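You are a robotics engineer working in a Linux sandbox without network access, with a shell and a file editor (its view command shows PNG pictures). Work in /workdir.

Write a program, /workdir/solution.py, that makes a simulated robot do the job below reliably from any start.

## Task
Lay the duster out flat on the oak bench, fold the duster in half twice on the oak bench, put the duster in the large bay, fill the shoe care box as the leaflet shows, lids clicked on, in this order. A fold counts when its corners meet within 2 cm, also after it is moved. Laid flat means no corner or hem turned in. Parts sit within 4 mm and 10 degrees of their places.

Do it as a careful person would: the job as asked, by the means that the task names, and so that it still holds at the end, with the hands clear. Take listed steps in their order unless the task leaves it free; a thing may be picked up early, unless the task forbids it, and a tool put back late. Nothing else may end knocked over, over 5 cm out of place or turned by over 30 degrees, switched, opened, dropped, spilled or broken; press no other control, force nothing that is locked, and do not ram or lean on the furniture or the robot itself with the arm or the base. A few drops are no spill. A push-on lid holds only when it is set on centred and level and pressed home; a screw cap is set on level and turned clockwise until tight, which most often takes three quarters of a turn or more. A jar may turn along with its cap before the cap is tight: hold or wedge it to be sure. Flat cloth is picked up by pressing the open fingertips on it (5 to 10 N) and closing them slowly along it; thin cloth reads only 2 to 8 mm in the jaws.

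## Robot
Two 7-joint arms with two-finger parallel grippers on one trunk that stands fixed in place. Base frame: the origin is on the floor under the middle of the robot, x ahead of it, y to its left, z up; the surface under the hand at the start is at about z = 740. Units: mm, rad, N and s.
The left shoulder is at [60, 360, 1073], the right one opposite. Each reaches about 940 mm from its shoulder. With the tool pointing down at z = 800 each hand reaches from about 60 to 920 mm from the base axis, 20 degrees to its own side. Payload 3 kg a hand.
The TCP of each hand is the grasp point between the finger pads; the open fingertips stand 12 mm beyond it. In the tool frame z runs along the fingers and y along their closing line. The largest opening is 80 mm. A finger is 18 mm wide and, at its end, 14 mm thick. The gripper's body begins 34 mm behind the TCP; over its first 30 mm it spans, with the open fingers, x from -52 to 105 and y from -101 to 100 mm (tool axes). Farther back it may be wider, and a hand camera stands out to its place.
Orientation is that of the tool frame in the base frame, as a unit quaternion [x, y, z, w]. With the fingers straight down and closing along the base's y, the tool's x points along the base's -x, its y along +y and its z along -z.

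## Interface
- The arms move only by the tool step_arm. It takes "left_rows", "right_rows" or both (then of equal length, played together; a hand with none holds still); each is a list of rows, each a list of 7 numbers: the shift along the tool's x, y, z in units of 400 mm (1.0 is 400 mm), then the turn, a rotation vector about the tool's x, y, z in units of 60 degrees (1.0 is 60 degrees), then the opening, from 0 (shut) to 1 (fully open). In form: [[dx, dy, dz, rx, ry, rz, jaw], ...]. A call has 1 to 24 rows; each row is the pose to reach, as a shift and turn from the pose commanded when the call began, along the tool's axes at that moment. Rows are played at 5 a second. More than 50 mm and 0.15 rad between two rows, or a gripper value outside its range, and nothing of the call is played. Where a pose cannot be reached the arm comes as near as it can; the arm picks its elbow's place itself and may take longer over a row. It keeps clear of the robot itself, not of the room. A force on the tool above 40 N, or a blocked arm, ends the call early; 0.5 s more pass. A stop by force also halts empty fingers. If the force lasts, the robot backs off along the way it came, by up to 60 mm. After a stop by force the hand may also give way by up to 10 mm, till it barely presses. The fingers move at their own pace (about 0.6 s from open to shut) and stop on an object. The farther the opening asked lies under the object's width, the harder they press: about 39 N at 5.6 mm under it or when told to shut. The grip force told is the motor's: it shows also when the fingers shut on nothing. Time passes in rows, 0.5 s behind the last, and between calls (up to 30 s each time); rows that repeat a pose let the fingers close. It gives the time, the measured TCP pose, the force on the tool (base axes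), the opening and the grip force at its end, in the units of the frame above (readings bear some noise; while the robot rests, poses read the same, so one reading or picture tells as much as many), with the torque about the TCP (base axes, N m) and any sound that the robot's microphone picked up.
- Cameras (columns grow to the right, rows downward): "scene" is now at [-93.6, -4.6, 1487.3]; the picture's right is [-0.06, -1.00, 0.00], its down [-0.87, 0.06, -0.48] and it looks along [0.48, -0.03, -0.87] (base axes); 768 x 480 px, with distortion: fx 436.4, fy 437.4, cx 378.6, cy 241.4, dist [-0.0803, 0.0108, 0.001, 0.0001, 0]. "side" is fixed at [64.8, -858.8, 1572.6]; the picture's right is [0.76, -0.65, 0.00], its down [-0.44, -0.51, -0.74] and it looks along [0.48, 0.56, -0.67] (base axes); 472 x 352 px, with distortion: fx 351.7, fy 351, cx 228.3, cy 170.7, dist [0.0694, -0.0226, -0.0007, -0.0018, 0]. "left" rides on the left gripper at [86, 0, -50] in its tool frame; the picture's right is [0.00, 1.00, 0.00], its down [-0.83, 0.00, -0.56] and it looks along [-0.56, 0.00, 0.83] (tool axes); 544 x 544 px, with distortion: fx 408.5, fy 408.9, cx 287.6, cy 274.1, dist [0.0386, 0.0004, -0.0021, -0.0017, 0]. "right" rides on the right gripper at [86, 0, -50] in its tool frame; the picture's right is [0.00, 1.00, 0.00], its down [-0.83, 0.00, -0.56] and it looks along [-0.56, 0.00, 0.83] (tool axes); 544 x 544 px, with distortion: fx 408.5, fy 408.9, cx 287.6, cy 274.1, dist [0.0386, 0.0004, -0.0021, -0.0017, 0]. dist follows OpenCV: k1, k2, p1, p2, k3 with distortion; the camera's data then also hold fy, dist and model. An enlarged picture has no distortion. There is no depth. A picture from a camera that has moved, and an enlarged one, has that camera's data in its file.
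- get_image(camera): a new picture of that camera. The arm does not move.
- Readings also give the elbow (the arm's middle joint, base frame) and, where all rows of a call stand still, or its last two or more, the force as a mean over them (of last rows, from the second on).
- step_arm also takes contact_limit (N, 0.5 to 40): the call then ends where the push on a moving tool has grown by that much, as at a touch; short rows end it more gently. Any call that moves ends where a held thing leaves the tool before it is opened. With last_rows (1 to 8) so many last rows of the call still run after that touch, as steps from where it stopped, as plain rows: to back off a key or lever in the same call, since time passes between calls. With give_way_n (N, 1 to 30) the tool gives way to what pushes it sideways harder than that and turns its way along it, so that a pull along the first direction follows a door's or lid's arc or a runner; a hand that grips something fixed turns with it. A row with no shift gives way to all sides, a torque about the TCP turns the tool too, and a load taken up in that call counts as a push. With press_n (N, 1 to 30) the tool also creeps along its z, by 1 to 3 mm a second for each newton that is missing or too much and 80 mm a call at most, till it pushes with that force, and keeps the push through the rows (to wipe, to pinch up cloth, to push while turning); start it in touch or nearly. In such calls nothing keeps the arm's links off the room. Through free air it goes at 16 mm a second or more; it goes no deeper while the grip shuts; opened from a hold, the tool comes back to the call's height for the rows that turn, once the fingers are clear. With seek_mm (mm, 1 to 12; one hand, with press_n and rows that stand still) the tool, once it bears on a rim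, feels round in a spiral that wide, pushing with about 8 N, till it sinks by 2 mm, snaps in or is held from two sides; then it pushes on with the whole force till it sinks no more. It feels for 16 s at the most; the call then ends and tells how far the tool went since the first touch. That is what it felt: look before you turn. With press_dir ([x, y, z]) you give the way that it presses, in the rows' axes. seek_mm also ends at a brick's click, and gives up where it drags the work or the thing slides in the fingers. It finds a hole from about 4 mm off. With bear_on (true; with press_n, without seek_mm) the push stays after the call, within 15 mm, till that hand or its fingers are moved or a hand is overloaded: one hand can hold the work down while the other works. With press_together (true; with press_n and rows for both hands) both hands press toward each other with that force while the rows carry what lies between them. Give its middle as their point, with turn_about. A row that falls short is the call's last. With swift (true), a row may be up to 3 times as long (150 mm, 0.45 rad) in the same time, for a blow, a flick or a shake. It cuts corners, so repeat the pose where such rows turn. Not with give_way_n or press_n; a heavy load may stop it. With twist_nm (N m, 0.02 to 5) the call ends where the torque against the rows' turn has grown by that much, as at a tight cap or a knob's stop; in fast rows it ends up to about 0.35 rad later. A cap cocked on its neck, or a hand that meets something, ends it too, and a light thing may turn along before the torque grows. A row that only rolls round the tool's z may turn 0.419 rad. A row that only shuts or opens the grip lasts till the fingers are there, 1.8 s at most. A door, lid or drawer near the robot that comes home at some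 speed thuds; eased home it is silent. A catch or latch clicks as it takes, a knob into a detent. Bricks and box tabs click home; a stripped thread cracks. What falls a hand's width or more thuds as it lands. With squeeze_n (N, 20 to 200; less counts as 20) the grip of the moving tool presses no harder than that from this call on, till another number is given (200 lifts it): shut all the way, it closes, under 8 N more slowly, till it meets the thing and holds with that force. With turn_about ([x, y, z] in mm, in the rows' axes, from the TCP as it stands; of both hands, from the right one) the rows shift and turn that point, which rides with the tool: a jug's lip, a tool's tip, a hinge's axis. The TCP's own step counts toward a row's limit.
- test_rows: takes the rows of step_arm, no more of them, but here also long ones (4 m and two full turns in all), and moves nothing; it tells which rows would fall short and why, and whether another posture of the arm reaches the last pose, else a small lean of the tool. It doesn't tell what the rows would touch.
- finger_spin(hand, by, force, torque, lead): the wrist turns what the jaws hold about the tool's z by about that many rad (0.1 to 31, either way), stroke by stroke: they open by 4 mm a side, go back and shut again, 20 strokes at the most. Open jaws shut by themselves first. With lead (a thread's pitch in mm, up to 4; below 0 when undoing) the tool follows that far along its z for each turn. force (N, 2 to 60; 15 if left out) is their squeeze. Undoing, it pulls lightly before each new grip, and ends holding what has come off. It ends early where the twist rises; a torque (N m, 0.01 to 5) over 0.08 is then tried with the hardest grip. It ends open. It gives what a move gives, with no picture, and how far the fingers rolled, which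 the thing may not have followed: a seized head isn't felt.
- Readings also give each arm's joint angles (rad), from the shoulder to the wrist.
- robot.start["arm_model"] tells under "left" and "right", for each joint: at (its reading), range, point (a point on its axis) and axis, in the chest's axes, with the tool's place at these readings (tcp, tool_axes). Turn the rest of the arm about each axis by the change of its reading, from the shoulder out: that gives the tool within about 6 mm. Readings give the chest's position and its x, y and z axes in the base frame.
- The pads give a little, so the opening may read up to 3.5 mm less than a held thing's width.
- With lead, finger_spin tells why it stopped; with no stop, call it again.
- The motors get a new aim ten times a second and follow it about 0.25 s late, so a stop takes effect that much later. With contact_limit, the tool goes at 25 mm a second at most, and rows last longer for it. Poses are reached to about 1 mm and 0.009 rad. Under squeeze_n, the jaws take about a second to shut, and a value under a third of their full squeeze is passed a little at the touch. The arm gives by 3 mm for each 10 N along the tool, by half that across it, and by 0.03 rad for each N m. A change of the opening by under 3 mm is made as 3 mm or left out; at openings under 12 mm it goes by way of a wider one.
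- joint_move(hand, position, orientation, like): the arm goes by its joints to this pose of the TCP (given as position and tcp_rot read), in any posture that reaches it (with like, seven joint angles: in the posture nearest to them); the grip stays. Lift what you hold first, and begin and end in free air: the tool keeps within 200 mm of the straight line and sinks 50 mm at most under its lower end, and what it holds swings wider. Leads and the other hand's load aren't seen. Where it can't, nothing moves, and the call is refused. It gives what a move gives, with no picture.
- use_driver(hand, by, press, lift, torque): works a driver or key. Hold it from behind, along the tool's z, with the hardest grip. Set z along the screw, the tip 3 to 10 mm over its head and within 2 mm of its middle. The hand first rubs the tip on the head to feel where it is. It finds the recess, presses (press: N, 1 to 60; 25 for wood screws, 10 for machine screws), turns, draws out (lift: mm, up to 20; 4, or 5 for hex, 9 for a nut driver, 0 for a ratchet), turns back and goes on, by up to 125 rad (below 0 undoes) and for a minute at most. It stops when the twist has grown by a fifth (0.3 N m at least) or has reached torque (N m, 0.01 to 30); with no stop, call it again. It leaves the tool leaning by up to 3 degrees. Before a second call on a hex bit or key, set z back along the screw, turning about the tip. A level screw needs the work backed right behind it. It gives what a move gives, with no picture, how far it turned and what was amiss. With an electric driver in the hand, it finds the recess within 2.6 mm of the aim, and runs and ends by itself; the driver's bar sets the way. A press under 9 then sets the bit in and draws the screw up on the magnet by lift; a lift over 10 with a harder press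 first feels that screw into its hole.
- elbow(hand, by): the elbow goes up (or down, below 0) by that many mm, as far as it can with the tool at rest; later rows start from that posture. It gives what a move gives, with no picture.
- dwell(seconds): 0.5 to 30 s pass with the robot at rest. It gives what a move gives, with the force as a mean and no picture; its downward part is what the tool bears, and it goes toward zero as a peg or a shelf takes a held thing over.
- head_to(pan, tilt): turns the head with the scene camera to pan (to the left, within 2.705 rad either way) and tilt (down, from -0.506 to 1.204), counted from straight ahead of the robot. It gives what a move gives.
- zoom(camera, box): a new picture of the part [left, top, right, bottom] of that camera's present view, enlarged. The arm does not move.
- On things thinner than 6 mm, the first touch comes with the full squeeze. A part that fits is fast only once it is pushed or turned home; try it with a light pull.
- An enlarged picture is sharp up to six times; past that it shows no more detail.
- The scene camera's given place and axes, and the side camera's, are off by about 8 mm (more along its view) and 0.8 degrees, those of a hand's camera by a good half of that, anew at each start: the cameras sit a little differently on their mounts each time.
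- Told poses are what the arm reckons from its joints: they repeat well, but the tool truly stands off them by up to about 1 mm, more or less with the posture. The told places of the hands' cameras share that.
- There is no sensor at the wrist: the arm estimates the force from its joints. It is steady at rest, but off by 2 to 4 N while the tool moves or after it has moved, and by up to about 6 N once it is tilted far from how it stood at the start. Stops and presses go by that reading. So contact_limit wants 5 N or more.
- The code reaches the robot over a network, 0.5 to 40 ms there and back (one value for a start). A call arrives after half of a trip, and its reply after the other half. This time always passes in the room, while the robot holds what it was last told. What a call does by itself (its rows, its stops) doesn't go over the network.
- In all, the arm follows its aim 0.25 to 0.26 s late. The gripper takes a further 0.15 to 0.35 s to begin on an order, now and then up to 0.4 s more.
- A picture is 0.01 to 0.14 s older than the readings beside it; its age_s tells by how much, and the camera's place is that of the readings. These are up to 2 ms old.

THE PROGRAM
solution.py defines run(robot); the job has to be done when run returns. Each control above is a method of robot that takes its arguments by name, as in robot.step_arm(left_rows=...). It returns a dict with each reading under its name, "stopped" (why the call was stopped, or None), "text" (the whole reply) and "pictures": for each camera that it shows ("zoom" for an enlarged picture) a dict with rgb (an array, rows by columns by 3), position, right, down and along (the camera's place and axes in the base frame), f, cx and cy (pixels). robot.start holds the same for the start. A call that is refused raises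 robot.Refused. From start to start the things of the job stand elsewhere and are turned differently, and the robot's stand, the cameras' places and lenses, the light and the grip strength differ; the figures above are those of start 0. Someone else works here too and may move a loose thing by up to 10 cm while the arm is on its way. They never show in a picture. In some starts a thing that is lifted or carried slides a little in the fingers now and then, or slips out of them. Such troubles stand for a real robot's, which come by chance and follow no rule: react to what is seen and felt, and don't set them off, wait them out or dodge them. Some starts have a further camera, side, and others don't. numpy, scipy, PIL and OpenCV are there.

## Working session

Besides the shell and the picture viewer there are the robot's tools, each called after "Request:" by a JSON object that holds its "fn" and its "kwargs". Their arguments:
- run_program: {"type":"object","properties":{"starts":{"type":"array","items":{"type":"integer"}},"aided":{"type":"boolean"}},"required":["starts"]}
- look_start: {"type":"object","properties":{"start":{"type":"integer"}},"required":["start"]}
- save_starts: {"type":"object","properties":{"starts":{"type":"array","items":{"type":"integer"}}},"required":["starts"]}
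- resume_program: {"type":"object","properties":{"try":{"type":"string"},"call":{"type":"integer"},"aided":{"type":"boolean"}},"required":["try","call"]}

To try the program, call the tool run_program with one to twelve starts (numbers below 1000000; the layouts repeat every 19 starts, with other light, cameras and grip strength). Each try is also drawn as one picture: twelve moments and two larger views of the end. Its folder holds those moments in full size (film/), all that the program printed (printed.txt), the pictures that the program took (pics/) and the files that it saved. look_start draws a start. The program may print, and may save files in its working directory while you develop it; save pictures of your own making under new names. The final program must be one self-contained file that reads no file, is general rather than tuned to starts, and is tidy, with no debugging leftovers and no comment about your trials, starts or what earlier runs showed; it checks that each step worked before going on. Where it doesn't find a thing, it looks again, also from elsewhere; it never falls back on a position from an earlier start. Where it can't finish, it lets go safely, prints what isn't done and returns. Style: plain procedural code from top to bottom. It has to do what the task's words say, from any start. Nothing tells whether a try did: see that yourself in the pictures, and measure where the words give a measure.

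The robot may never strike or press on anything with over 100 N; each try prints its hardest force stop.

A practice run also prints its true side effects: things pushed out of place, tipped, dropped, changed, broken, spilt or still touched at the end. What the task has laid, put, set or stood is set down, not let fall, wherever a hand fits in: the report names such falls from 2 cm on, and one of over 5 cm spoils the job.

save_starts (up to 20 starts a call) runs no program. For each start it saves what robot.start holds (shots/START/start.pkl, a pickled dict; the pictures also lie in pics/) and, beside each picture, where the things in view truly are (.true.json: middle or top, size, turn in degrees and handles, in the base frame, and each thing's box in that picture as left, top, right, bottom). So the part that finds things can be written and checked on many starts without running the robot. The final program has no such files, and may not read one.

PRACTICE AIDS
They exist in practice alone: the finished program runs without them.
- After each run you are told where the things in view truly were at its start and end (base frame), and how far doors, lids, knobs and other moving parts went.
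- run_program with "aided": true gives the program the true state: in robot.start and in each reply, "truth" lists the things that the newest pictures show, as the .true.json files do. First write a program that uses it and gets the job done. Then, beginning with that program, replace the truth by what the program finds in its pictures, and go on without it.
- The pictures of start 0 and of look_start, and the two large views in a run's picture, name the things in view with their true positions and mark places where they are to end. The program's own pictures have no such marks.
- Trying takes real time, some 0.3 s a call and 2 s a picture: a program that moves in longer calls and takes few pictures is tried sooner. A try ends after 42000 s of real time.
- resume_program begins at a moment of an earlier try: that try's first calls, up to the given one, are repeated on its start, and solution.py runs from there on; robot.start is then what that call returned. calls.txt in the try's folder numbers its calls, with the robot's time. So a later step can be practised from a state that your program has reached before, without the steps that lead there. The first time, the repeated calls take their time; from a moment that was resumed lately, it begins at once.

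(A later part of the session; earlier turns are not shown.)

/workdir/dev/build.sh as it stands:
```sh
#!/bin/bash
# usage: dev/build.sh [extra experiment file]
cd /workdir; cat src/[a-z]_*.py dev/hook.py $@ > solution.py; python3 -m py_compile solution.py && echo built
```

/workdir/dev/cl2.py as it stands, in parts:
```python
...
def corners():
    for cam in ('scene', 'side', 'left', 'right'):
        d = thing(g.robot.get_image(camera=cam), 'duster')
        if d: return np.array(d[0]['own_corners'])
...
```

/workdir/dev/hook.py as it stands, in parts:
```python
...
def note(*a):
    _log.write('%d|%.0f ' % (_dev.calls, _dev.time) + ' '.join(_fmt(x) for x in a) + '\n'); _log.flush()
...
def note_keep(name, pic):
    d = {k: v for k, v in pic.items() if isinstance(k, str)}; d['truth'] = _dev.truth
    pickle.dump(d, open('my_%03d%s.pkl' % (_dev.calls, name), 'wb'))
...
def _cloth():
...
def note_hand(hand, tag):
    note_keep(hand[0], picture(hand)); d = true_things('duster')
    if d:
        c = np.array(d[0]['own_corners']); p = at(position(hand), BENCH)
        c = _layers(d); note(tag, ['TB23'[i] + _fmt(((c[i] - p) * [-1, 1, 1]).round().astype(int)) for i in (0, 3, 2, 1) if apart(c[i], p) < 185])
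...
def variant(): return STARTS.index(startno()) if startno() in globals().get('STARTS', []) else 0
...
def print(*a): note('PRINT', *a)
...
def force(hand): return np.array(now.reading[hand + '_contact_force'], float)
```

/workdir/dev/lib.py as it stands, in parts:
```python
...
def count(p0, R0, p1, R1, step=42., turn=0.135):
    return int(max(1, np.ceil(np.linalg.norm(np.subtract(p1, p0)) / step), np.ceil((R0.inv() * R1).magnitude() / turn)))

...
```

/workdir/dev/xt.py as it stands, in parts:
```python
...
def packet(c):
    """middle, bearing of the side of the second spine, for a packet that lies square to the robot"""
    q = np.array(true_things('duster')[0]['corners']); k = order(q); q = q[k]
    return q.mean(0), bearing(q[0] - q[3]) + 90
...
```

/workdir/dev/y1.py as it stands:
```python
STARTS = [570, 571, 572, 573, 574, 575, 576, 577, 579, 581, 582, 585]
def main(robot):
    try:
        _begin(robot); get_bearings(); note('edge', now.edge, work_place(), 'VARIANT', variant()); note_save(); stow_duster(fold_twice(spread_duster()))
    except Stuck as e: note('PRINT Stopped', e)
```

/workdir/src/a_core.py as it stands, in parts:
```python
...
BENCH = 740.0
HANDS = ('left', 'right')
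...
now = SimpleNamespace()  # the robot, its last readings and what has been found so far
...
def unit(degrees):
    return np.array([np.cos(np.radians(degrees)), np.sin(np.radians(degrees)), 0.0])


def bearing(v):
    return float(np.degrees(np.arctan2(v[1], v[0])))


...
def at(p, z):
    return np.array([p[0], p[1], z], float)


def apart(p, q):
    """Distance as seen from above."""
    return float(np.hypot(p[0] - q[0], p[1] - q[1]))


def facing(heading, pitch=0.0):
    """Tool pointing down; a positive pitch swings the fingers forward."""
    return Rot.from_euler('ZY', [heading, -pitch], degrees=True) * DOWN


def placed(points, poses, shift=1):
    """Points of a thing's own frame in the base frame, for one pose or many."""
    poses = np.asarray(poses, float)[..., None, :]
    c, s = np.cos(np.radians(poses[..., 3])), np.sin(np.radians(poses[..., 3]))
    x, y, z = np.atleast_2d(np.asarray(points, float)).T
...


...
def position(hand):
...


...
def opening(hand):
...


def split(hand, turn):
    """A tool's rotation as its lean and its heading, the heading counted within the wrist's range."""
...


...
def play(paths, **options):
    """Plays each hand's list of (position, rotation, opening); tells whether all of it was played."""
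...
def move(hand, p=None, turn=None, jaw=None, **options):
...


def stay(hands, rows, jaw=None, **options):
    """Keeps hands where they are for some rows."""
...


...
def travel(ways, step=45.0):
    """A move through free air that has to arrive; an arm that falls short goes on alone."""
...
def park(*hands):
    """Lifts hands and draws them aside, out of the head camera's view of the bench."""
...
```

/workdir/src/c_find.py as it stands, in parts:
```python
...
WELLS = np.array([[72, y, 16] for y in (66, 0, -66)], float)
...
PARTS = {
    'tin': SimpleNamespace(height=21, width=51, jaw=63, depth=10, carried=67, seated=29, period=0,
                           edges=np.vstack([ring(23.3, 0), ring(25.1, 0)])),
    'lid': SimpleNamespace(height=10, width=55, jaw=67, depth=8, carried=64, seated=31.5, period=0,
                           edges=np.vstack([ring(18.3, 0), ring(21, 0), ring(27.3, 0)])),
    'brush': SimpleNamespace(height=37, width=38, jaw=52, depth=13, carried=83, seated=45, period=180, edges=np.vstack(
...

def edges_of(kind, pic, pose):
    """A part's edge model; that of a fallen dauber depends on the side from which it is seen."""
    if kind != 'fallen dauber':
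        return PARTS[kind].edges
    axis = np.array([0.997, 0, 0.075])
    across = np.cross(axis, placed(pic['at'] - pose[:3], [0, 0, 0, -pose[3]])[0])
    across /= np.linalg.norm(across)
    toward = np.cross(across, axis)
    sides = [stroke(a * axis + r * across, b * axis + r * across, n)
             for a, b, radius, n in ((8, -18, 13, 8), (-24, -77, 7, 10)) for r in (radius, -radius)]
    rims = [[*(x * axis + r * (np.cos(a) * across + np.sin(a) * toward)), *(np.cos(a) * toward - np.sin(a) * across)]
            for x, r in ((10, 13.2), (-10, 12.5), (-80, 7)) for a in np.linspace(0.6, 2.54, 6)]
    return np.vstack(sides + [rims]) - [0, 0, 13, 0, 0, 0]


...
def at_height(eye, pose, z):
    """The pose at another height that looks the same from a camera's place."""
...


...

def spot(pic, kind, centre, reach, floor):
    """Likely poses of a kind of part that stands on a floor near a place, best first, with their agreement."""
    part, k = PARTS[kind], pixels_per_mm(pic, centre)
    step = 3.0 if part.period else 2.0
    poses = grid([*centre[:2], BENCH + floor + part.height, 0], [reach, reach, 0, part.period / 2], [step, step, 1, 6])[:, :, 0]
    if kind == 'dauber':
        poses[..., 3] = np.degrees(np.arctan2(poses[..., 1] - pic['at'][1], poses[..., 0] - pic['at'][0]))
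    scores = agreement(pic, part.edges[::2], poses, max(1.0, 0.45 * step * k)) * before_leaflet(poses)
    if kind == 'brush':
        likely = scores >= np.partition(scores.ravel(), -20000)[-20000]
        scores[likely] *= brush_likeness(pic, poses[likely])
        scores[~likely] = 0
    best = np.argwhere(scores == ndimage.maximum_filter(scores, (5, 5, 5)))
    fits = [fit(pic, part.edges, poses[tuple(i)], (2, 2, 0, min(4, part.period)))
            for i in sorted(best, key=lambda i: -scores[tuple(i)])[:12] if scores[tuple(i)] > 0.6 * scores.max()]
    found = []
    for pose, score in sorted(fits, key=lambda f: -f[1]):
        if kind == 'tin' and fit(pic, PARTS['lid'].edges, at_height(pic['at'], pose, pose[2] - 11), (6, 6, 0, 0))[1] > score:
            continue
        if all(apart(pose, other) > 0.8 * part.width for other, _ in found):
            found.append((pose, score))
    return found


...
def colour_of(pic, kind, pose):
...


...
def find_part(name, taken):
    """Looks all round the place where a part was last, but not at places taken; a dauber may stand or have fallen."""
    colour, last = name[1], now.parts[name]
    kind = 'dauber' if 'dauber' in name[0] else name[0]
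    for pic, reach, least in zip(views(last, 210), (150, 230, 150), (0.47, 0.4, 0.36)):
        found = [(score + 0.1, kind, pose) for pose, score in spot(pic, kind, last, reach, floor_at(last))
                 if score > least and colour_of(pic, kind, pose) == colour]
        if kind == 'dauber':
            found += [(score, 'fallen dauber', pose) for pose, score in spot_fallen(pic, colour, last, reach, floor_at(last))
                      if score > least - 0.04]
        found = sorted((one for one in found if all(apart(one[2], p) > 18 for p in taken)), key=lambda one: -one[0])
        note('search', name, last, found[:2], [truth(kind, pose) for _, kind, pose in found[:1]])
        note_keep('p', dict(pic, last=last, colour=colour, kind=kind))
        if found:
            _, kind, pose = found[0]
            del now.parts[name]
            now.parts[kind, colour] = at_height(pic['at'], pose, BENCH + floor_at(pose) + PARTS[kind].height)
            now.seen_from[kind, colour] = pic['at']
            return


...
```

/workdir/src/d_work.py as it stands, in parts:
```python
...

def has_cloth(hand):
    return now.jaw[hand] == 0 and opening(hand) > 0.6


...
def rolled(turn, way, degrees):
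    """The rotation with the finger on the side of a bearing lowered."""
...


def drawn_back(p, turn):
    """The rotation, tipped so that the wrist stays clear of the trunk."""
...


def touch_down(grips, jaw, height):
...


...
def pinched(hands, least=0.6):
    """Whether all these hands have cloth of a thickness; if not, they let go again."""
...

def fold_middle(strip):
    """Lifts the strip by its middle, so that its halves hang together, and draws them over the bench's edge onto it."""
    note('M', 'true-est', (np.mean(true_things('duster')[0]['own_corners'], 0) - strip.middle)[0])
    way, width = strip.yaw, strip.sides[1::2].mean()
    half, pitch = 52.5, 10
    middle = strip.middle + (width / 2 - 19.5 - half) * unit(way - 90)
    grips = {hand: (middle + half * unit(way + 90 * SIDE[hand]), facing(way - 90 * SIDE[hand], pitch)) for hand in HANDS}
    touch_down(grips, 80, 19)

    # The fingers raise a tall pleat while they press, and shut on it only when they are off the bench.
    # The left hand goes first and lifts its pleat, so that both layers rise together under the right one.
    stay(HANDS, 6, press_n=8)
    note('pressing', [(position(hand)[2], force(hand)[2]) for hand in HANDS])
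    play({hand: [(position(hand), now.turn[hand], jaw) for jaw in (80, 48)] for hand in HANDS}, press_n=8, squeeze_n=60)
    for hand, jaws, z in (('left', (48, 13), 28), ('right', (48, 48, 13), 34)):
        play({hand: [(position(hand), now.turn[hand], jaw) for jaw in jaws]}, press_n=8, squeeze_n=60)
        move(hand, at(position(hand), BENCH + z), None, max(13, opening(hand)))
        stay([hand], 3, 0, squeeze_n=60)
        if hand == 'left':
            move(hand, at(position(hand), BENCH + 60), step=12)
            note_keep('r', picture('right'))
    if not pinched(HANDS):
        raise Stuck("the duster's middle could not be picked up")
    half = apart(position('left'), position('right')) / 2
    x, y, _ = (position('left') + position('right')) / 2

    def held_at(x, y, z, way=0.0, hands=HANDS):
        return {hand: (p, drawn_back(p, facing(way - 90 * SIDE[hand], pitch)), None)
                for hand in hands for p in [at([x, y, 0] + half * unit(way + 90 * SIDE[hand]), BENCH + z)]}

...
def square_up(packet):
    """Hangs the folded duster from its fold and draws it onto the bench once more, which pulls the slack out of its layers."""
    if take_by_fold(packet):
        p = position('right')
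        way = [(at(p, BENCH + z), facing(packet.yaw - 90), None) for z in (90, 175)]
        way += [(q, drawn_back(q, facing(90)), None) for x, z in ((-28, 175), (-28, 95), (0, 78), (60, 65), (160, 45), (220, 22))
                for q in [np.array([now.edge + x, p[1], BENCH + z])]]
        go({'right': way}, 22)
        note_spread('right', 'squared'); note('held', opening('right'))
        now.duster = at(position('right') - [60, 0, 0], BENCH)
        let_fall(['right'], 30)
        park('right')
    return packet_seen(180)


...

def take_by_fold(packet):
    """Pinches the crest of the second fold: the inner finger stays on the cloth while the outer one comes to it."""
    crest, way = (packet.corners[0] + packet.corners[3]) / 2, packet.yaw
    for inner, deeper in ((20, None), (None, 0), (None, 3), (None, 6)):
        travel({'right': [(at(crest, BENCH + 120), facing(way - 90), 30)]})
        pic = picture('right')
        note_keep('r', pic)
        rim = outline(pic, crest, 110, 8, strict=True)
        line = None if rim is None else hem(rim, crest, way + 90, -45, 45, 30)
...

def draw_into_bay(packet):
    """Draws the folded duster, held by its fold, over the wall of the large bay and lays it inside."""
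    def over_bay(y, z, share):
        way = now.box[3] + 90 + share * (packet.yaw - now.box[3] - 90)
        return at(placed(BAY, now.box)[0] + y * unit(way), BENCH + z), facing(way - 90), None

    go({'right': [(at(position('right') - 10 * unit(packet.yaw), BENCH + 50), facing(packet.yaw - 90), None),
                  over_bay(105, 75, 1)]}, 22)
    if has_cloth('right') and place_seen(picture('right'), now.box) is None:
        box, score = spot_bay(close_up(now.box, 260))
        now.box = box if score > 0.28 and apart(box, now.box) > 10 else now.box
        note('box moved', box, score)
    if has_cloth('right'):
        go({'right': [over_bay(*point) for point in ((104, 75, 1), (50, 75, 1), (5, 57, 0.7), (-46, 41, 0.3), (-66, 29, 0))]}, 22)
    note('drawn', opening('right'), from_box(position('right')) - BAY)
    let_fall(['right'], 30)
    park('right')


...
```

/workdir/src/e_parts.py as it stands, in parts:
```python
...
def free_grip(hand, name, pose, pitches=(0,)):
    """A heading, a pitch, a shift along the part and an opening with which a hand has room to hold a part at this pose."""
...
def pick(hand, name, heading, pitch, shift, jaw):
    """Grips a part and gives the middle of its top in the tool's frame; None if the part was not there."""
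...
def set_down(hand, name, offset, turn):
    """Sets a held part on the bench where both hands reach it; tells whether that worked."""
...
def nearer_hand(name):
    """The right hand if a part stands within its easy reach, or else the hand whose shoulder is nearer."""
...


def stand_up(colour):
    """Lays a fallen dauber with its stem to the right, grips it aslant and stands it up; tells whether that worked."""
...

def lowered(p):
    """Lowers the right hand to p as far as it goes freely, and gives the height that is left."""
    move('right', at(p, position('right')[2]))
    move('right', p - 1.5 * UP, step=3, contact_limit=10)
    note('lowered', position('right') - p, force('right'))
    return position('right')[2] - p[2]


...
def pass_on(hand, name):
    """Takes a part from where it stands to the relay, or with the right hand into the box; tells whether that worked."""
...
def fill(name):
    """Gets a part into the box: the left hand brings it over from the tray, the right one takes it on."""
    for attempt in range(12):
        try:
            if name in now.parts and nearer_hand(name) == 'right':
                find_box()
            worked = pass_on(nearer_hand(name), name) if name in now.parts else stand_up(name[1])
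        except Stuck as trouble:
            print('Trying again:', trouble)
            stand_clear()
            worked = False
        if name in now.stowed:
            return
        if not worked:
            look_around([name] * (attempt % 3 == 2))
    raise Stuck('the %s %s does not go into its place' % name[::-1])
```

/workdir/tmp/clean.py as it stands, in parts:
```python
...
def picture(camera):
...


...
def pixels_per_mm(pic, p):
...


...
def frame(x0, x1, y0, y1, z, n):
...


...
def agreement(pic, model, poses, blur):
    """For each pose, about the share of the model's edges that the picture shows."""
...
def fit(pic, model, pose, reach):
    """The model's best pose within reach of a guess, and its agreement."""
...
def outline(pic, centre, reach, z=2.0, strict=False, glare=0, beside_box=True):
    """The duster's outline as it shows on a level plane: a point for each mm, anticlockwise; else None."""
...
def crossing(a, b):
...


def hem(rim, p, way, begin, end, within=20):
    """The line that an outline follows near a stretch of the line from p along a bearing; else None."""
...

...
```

View /workdir/tmp/m.png

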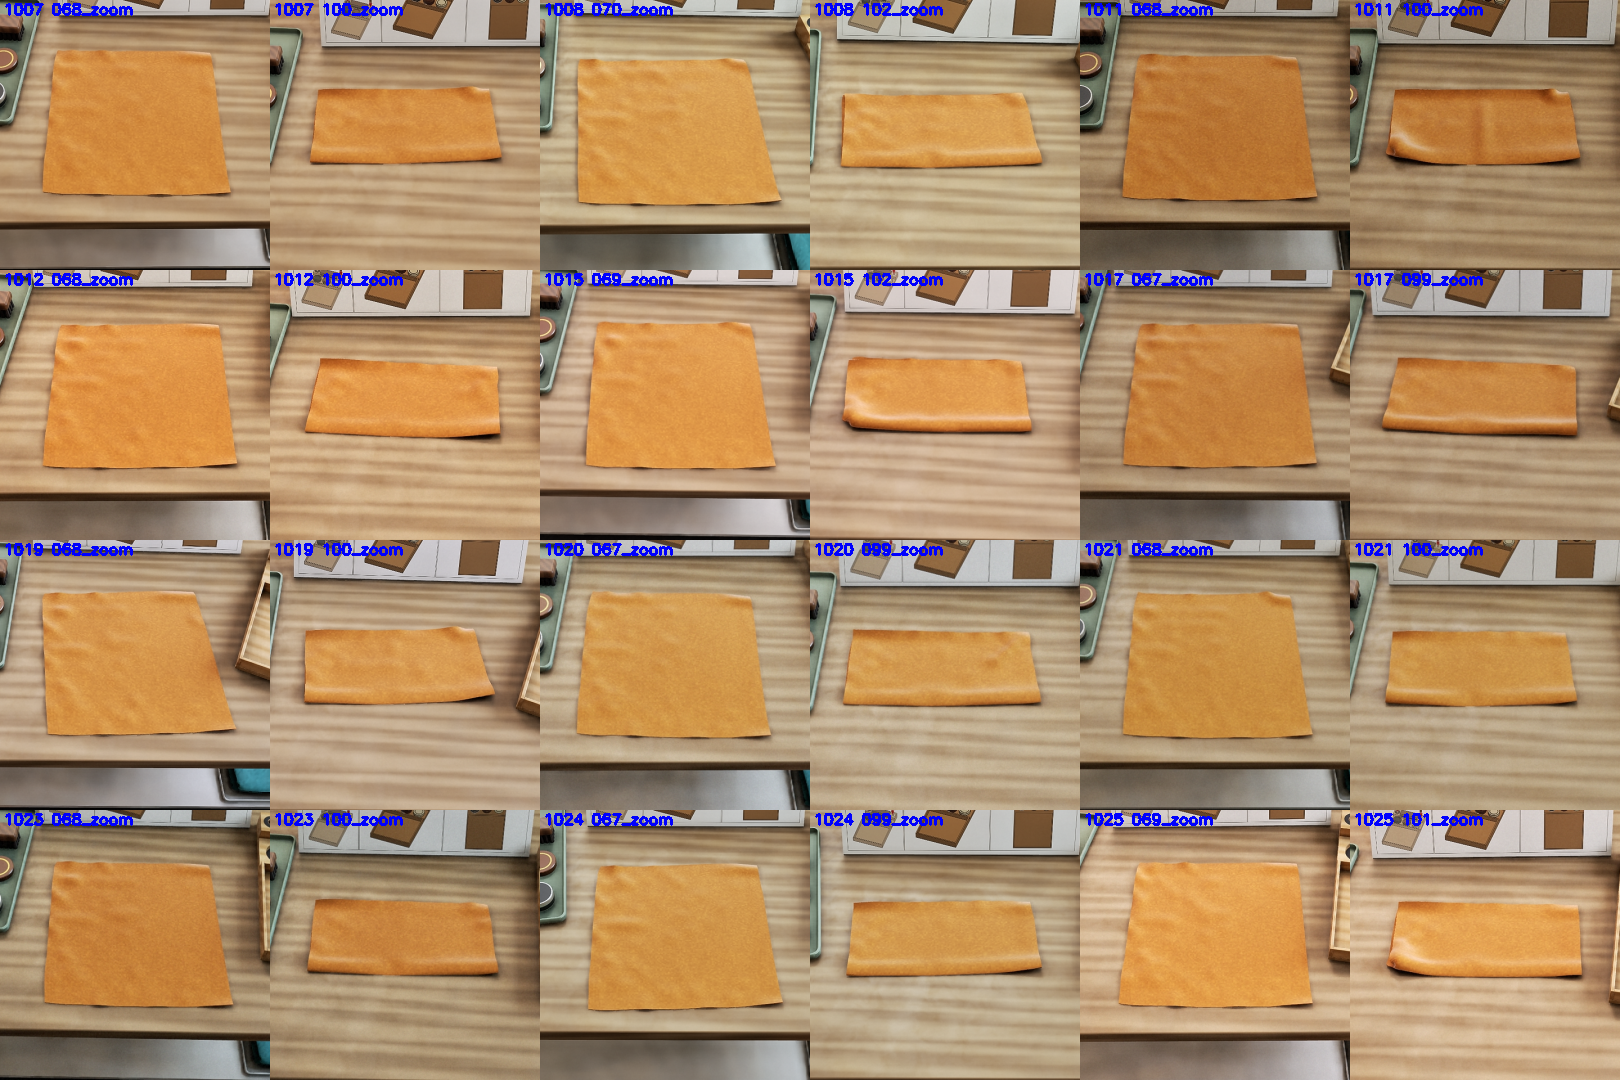

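```bash
cd /workdir && python3 - <<'E'
def edit(p, *pairs):
    s=open(p).read()
    for a,b,*n in pairs:
        assert s.count(a)==(n[0] if n else 1),(p,a,s.count(a)); s=s.replace(a,b)
    open(p,'w').write(s)
s=open('src/d_work.py').read()
i,j=s.index('def take_by_fold'),s.index('def draw_into_bay')
new='''def take_by_fold(packet, tries):
    """Pinches the crest of the second fold: the inner finger stays on the cloth while the outer one comes to it.

    Each try gives how far inside the crest that finger stands, the hand's height and the least thickness that will do.
    """
    crest, way = (packet.corners[0] + packet.corners[3]) / 2, packet.yaw
    for inner, height, least in tries:
        travel({'right': [(at(crest, BENCH + 120), facing(way - 90), 30)]})
        pic = picture('right')
        note_keep('r', pic); note('try', inner, _cloth())
        rim = outline(pic, crest, 110, 8, strict=True)
        line = None if rim is None else hem(rim, crest, way + 90, -45, 45, 30)
        if line is None:
            break
        note('spine', crossing(line, (crest, unit(way))) - crest, bearing(line[1]) - way - 90)
        crest, steps = crossing(line, (crest, unit(way))), np.linspace(inner + 8, 13, 4)
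        grip = crest + (inner - steps[0] / 2) * unit(way), rolled(facing(way - 90), way + 180, 98 / steps[0])
        touch_down({'right': grip}, steps[0], height)
        p = position('right')
        note('on crest', p[2], force('right')[2])
        rows = [(p + (steps[0] - shift) / 2 * unit(way), now.turn['right'], jaw)
                for shift, jaw in zip(np.repeat(steps, 2)[1:], np.repeat(steps, 2)[2:])]
        play({'right': rows + [(p + (steps[0] - 6) / 2 * unit(way), now.turn['right'], 13)]}, squeeze_n=60)
        stay(['right'], 2, 0, squeeze_n=60)
        if pinched(['right'], least):
            note_hand('right', 'crest')
            return True
    park('right')
    return False


'''
open('src/d_work.py','w').write(s[:i]+new+s[j:])
edit('src/d_work.py',
('''    play({hand: [(position(hand), now.turn[hand], jaw) for jaw in (80, 48)] for hand in HANDS}, press_n=8, squeeze_n=60)
    for hand, jaws, z in (('left', (48, 13), 28), ('right', (48, 48, 13), 34)):
        play({hand: [(position(hand), now.turn[hand], jaw) for jaw in jaws]}, press_n=8, squeeze_n=60)
        move(hand, at(position(hand), BENCH + z), None, max(13, opening(hand)))
        stay([hand], 3, 0, squeeze_n=60)
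        if hand == 'left':
            move(hand, at(position(hand), BENCH + 60), step=12)
            note_keep('r', picture('right'))
''','''    gather({'left': (80, 13), 'right': (80, 48)})
    clamp('left', 28)
    move('left', at(position('left'), BENCH + 60), step=12)
    note_keep('r', picture('right'))
    gather({'right': (48, 48, 13)})
    clamp('right', 34)
'''),
('''def fold_middle(strip):''','''def gather(openings):
    """Takes the pressing fingers of hands through these openings."""
    play({hand: [(position(hand), now.turn[hand], jaw) for jaw in jaws] for hand, jaws in openings.items()},
         press_n=8, squeeze_n=60)


def clamp(hand, height):
    """Raises the nearly closed fingers along a pleat and shuts them on it."""
    move(hand, at(position(hand), BENCH + height), None, max(13, opening(hand)))
    stay([hand], 3, 0, squeeze_n=60)


def fold_middle(strip):'''),
("def has_cloth(hand):","ALL_LAYERS = [(20, 18.5, 2.6), (29, 18, 2.6)]  # tries at the crest of the second fold: see take_by_fold\nANY_LAYER = [(20, 18.5, 0.6), (24, 17, 0.6)]\n\n\ndef has_cloth(hand):"),
('''    if take_by_fold(packet):
        p = position('right')''','''    if take_by_fold(packet, ALL_LAYERS[::1 - 2 * (variant() % 2)]):
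        p = position('right')'''),
('''        way += [(q, drawn_back(q, facing(90)), None) for x, z in ((-28, 175), (-28, 95), (0, 78), (60, 65), (160, 45), (220, 22))
                for q in [np.array([now.edge + x, p[1], BENCH + z])]]
''','''
        # It comes down with a drift toward its first fold, so that the lowest corner is stroked outward, not under.
        for x, y, z in ((-28, 0, 175), (-28, 0, 95), (0, 0, 78), (60, 4, 65), (160, 29, 45), (220, 32, 22)):
            q = np.array([now.edge + x, p[1] + y, BENCH + z])
            way.append((q, drawn_back(q, facing(90)), None))
'''),
("        if take_by_fold(packet):\n            draw","        if take_by_fold(packet, ALL_LAYERS[::1 - 2 * (variant() // 2 % 2)] + ANY_LAYER):\n            draw"),
)
E
sed -i 's/^STARTS = .*/STARTS = [1012, 1015, 1024, 1025, 574, 575, 597, 599, 602, 603, 605, 607]/' dev/y1.py; python3 -c "print([s%19 for s in [1012, 1015, 1024, 1025, 574, 575, 597, 599, 602, 603, 605, 607]])"
dev/build.sh dev/y1.py && N=8 P=0.1 python3 dev/stub.py 049_start133 1012 1015 2>&1 | tail -20
```

```text
[5, 8, 17, 18, 4, 5, 8, 10, 13, 14, 16, 18]
built
1012 ok 196.9 158
141|180 try 20 OPEN 0.27 [[504,-127,757],[449,-74,741],[364,-21,741],[402,-136,746]]
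141|180 spine [0.00,0.00,0.00] 0.00
143|182 on crest 758.5 0.00
145|185 pinched [[right,[505.1,-242.6,758.5],2.5]]
147|186 crest [T[56,169,1],3[1,116,17],2[103,107,6]]
149|187 place 118 score 0.36 moved [-0.50,0.06,0.00,-0.12] true-est [0.07,1.4]
150|190 drawn 2.5 [0.00,-66.0,21.0]
158|197 END real 18.2

1015 ok 184.0 146
129|167 try 20 OPEN 0.27 [[504,-127,757],[449,-74,741],[364,-21,741],[402,-136,746]]
129|167 spine [0.00,0.00,0.00] 0.00
131|169 on crest 758.5 0.00
133|172 pinched [[right,[505.1,-242.6,758.5],2.5]]
135|173 crest [T[56,169,1],3[1,116,17],2[103,107,6]]
137|174 place 118 score 0.36 moved [-0.50,0.06,0.00,-0.12] true-est [0.07,1.4]
138|177 drawn 2.5 [0.00,-66.0,21.0]
146|184 END real 13.9
```

```bash
cd /workdir && python3 - <<'E'
def edit(p, *pairs):
    s=open(p).read()
    for a,b,*n in pairs:
        assert s.count(a)==(n[0] if n else 1),(p,a,s.count(a)); s=s.replace(a,b)
    open(p,'w').write(s)
edit('src/c_find.py',
('''def edges_of(kind, pic, pose):''','''def leaning(part, degrees):
    """A round part as it leans on a wall, facing away from it; 'reach' is how far it overhangs its foot toward the wall."""
    tilt, radius = Rot.from_euler('Y', degrees, degrees=True), part.width / 2
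    sin, cos = np.sin(np.radians(degrees)), np.cos(np.radians(degrees))
    height = radius * sin + part.height * cos
    return SimpleNamespace(
        height=height, width=part.width, jaw=part.jaw + 4, depth=14, carried=height + 46, period=360, slope=sin / cos,
        reach=part.width * cos, foot=radius * cos - part.height * sin, edges=tilt.apply(part.edges.reshape(-1, 3)).reshape(-1, 6))


LEANS = range(20, 70, 7)
PARTS.update({'%d %s' % (degrees, kind): leaning(PARTS[kind], degrees) for kind in ('tin', 'lid') for degrees in LEANS})


def edges_of(kind, pic, pose):'''),
('''def spot(pic, kind, centre, reach, floor):''','''def spot_leaning(pic, kind):
    """The agreement, the kind and the pose of the likeliest tin or lid that leans on a wall of the box, outside or in the bay."""
    found = []
    for lean in ('%d %s' % (degrees, kind) for degrees in LEANS):
        part, poses = PARTS[lean], []
        for walls, floor, out in ((frame(-160, 160, -105, 105, 0, 110), 0, -90), (frame(-155, 26, -100, 100, 0, 70), 12, 90)):
            gap = min(part.reach, (36 - floor) / part.slope) - part.foot
            for p, way in zip(placed(walls[:, :3], now.box), placed(walls[:, 3:], now.box, 0)):
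                yaw = bearing(way) + out
                poses += [[*at(p + (gap + more) * unit(yaw), BENCH + floor + part.height), yaw] for more in (-2, 2)]
        scores = agreement(pic, part.edges[::2], poses, max(1.0, pixels_per_mm(pic, now.box)))
        pose, score = fit(pic, part.edges, np.array(poses[scores.argmax()]), (3, 3, 0, 6))
        found.append((score, lean, pose))
    return max(found, key=lambda one: one[0])


def spot(pic, kind, centre, reach, floor):'''),
('''    """Looks all round the place where a part was last, but not at places taken; a dauber may stand or have fallen."""
    colour, last = name[1], now.parts[name]
    kind = 'dauber' if 'dauber' in name[0] else name[0]
''','''    """Looks all round the place where a part was last, but not at places taken; it may stand, lean or have fallen."""
    kind, colour, last = name[0].split()[-1], name[1], now.parts[name]
'''),
('''                 if score > least and colour_of(pic, kind, pose) == colour]
''','''                 if score > least and colour_of(pic, kind, pose) == colour
                 and all(apart(at_height(pic['at'], pose, BENCH + 12), well) > 6 for well in placed(WELLS, now.box))]
        if kind in ('tin', 'lid') and not found:
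            found += [one for one in [spot_leaning(pic, kind)] if one[0] > least + 0.05]
'''))
edit('src/e_parts.py',
('''def lowered(p):''','''def lay_down(name):
    """Takes a tin or a lid from the wall on which it leans and lays it on the bench; tells whether that worked."""
    lean = next(other for other in now.parts if (other[0].split()[-1], other[1]) == name)
    hand = nearer_hand(lean)
    offset = pick(hand, lean, *free_grip(hand, lean, now.parts[lean]))
    if offset is None or not set_down(hand, lean, offset, now.turn[hand]):
        return False
    now.parts[name] = np.r_[at(now.parts.pop(lean), BENCH + PARTS[name[0]].height), 0]
    find_part(name, [pose for other, pose in now.parts.items() if other != name])
    return True


def lowered(p):'''),
('''            worked = pass_on(nearer_hand(name), name) if name in now.parts else stand_up(name[1])
''','''            if name in now.parts:
                worked = pass_on(nearer_hand(name), name)
            else:
                worked = stand_up(name[1]) if name[0] == 'dauber' else lay_down(name)
'''))
E
cat dev/off.py | cut -c1-200; sed -n 88,93p dev/hook.py | cut -c1-260; sed -n 1,24p dev/hook.py | cut -c1-200; ls runs/0{68,71,83}*/my_*p.pkl | wc -l
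```

```text
import os, sys, glob, pickle, json, re, time
os.chdir('/workdir')
for _f in sorted(glob.glob('src/[a-e]_*.py')): exec(open(_f).read())
sys.path.insert(0,'dev'); from mont import mont
np.set_printoptions(precision=2, suppress=True, linewidth=200)
def note(*a, **k): pass
def load(f, mount=np.zeros(6)):
    if f.endswith('.pkl'): return aligned(pickle.load(open(f,'rb')), mount)
    f=glob.glob(f+'*.png')[0] if not f.endswith('.png') else f
    d=json.load(open(f[:-4]+'.json')); d['rgb']=cv2.imread(f)[:,:,::-1].copy()
    if os.path.exists(f[:-4]+'.true.json'): d['truth']=json.load(open(f[:-4]+'.true.json'))
    return aligned(d, mount)
def things(p,n): 
    t=p['truth']; t=t['things'] if isinstance(t,dict) else t
    return [x for x in t if x['name']==n]
def draw(pic, items, crop=None, k=2):
    im=cv2.resize(pic['rgb'][:,:,::-1],None,fx=k,fy=k,interpolation=cv2.INTER_CUBIC); al=[]
    for model,pose in items:
        uv=(project(pic,placed(model[:,:3],pose))+.5)*k-.5; al.append(uv)
        for u,v in uv: cv2.circle(im,(int(round(u*8)),int(round(v*8))),9,(0,255,0),-1,cv2.LINE_AA,3)
    if crop:
        al=np.vstack(al); c=(al.min(0)+al.max(0))/2; s=int((al.max(0)-al.min(0)).max()+crop)
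        im=cv2.getRectSubPix(im,(s,s),tuple(map(float,c)))
    return im
def radial(pic, pose, rs, blur=0.8):
    return np.array([np.sqrt(edge_strength(pic, ring(r,0,n=120), pose, blur)[0]).mean() for r in rs])
def peaks(xs, v): return [(round(float(xs[i]),2), round(float(v[i]),2)) for i in range(1,len(v)-1) if v[i]>v[i-1] and v[i]>=v[i+1] and v[i]>0.15]
NAME={'tin':'polish tin','lid':'polish lid','brush':'shining brush','dauber':'polish dauber'}
def note_drop(hand, name, way):
    if (hand, *name) in _dev.drop:
        _dev.drop.remove((hand, *name)); p = at(position(hand), way[0][0][2]); share = 0.45 + 0.1 * (variant() % 5)
        a, b = p + (way[0][0] - p) * share, p + (way[0][0] - p) * (share + 0.2)
        go({hand: [(p, None, None), (a, None, None), (b, None, 40)]}, step=25); note('DROP', hand, name); way[:] = [(b, now.turn[hand], None)]
def note_aim(name, offset):


import os, re, sys, time, json, pickle, traceback
_log = open('log.txt', 'w')
_t0 = time.time()
NAME = {'tin': 'polish tin', 'lid': 'polish lid', 'brush': 'shining brush', 'dauber': 'polish dauber', 'fallen dauber': 'polish dauber'}
def _fmt(x):
    if isinstance(x, np.ndarray): x = x.tolist()
    if isinstance(x, (float, np.floating)): return ('%.2f' if abs(x) < 1 else '%.1f') % x
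    if isinstance(x, (list, tuple)): return '[' + ','.join(_fmt(v) for v in x) + ']'
    return str(x)
def note(*a):
    _log.write('%d|%.0f ' % (_dev.calls, _dev.time) + ' '.join(_fmt(x) for x in a) + '\n'); _log.flush()
_dev = SimpleNamespace(calls=0, time=0, truth=[], pics=0)
def startno():
    m = re.search(r'start(\d+)', os.getcwd())
    return int(m.group(1)) if m else int(os.environ.get('MOCK', 0))
def true_things(name): return [x for x in _dev.truth if x['name'] == NAME.get(name, name)]
def truth(kind, near):
    t = true_things(kind)
    if not t: return ''
    t = min(t, key=lambda x: apart(x['centre'], near))
    return 'true-est ' + _fmt([t['centre'][0] - near[0], t['centre'][1] - near[1], t['foot_top_z'][1] - near[2]]) + ' tilt %s' % t['tilt']
def truth_box(pose, found):
93
```

```bash
cd /workdir; ls; wc -l src/*.py dev/hook.py dev/y1.py
```

```text
__pycache__
dev
pics
runs
shots
solution.py
src
start0
tmp
  206 src/a_core.py
  146 src/b_see.py
  442 src/c_find.py
  171 src/d_outline.py
  447 src/d_work.py
  331 src/e_parts.py
   40 src/f_run.py
  110 dev/hook.py
    5 dev/y1.py
 1898 total
```

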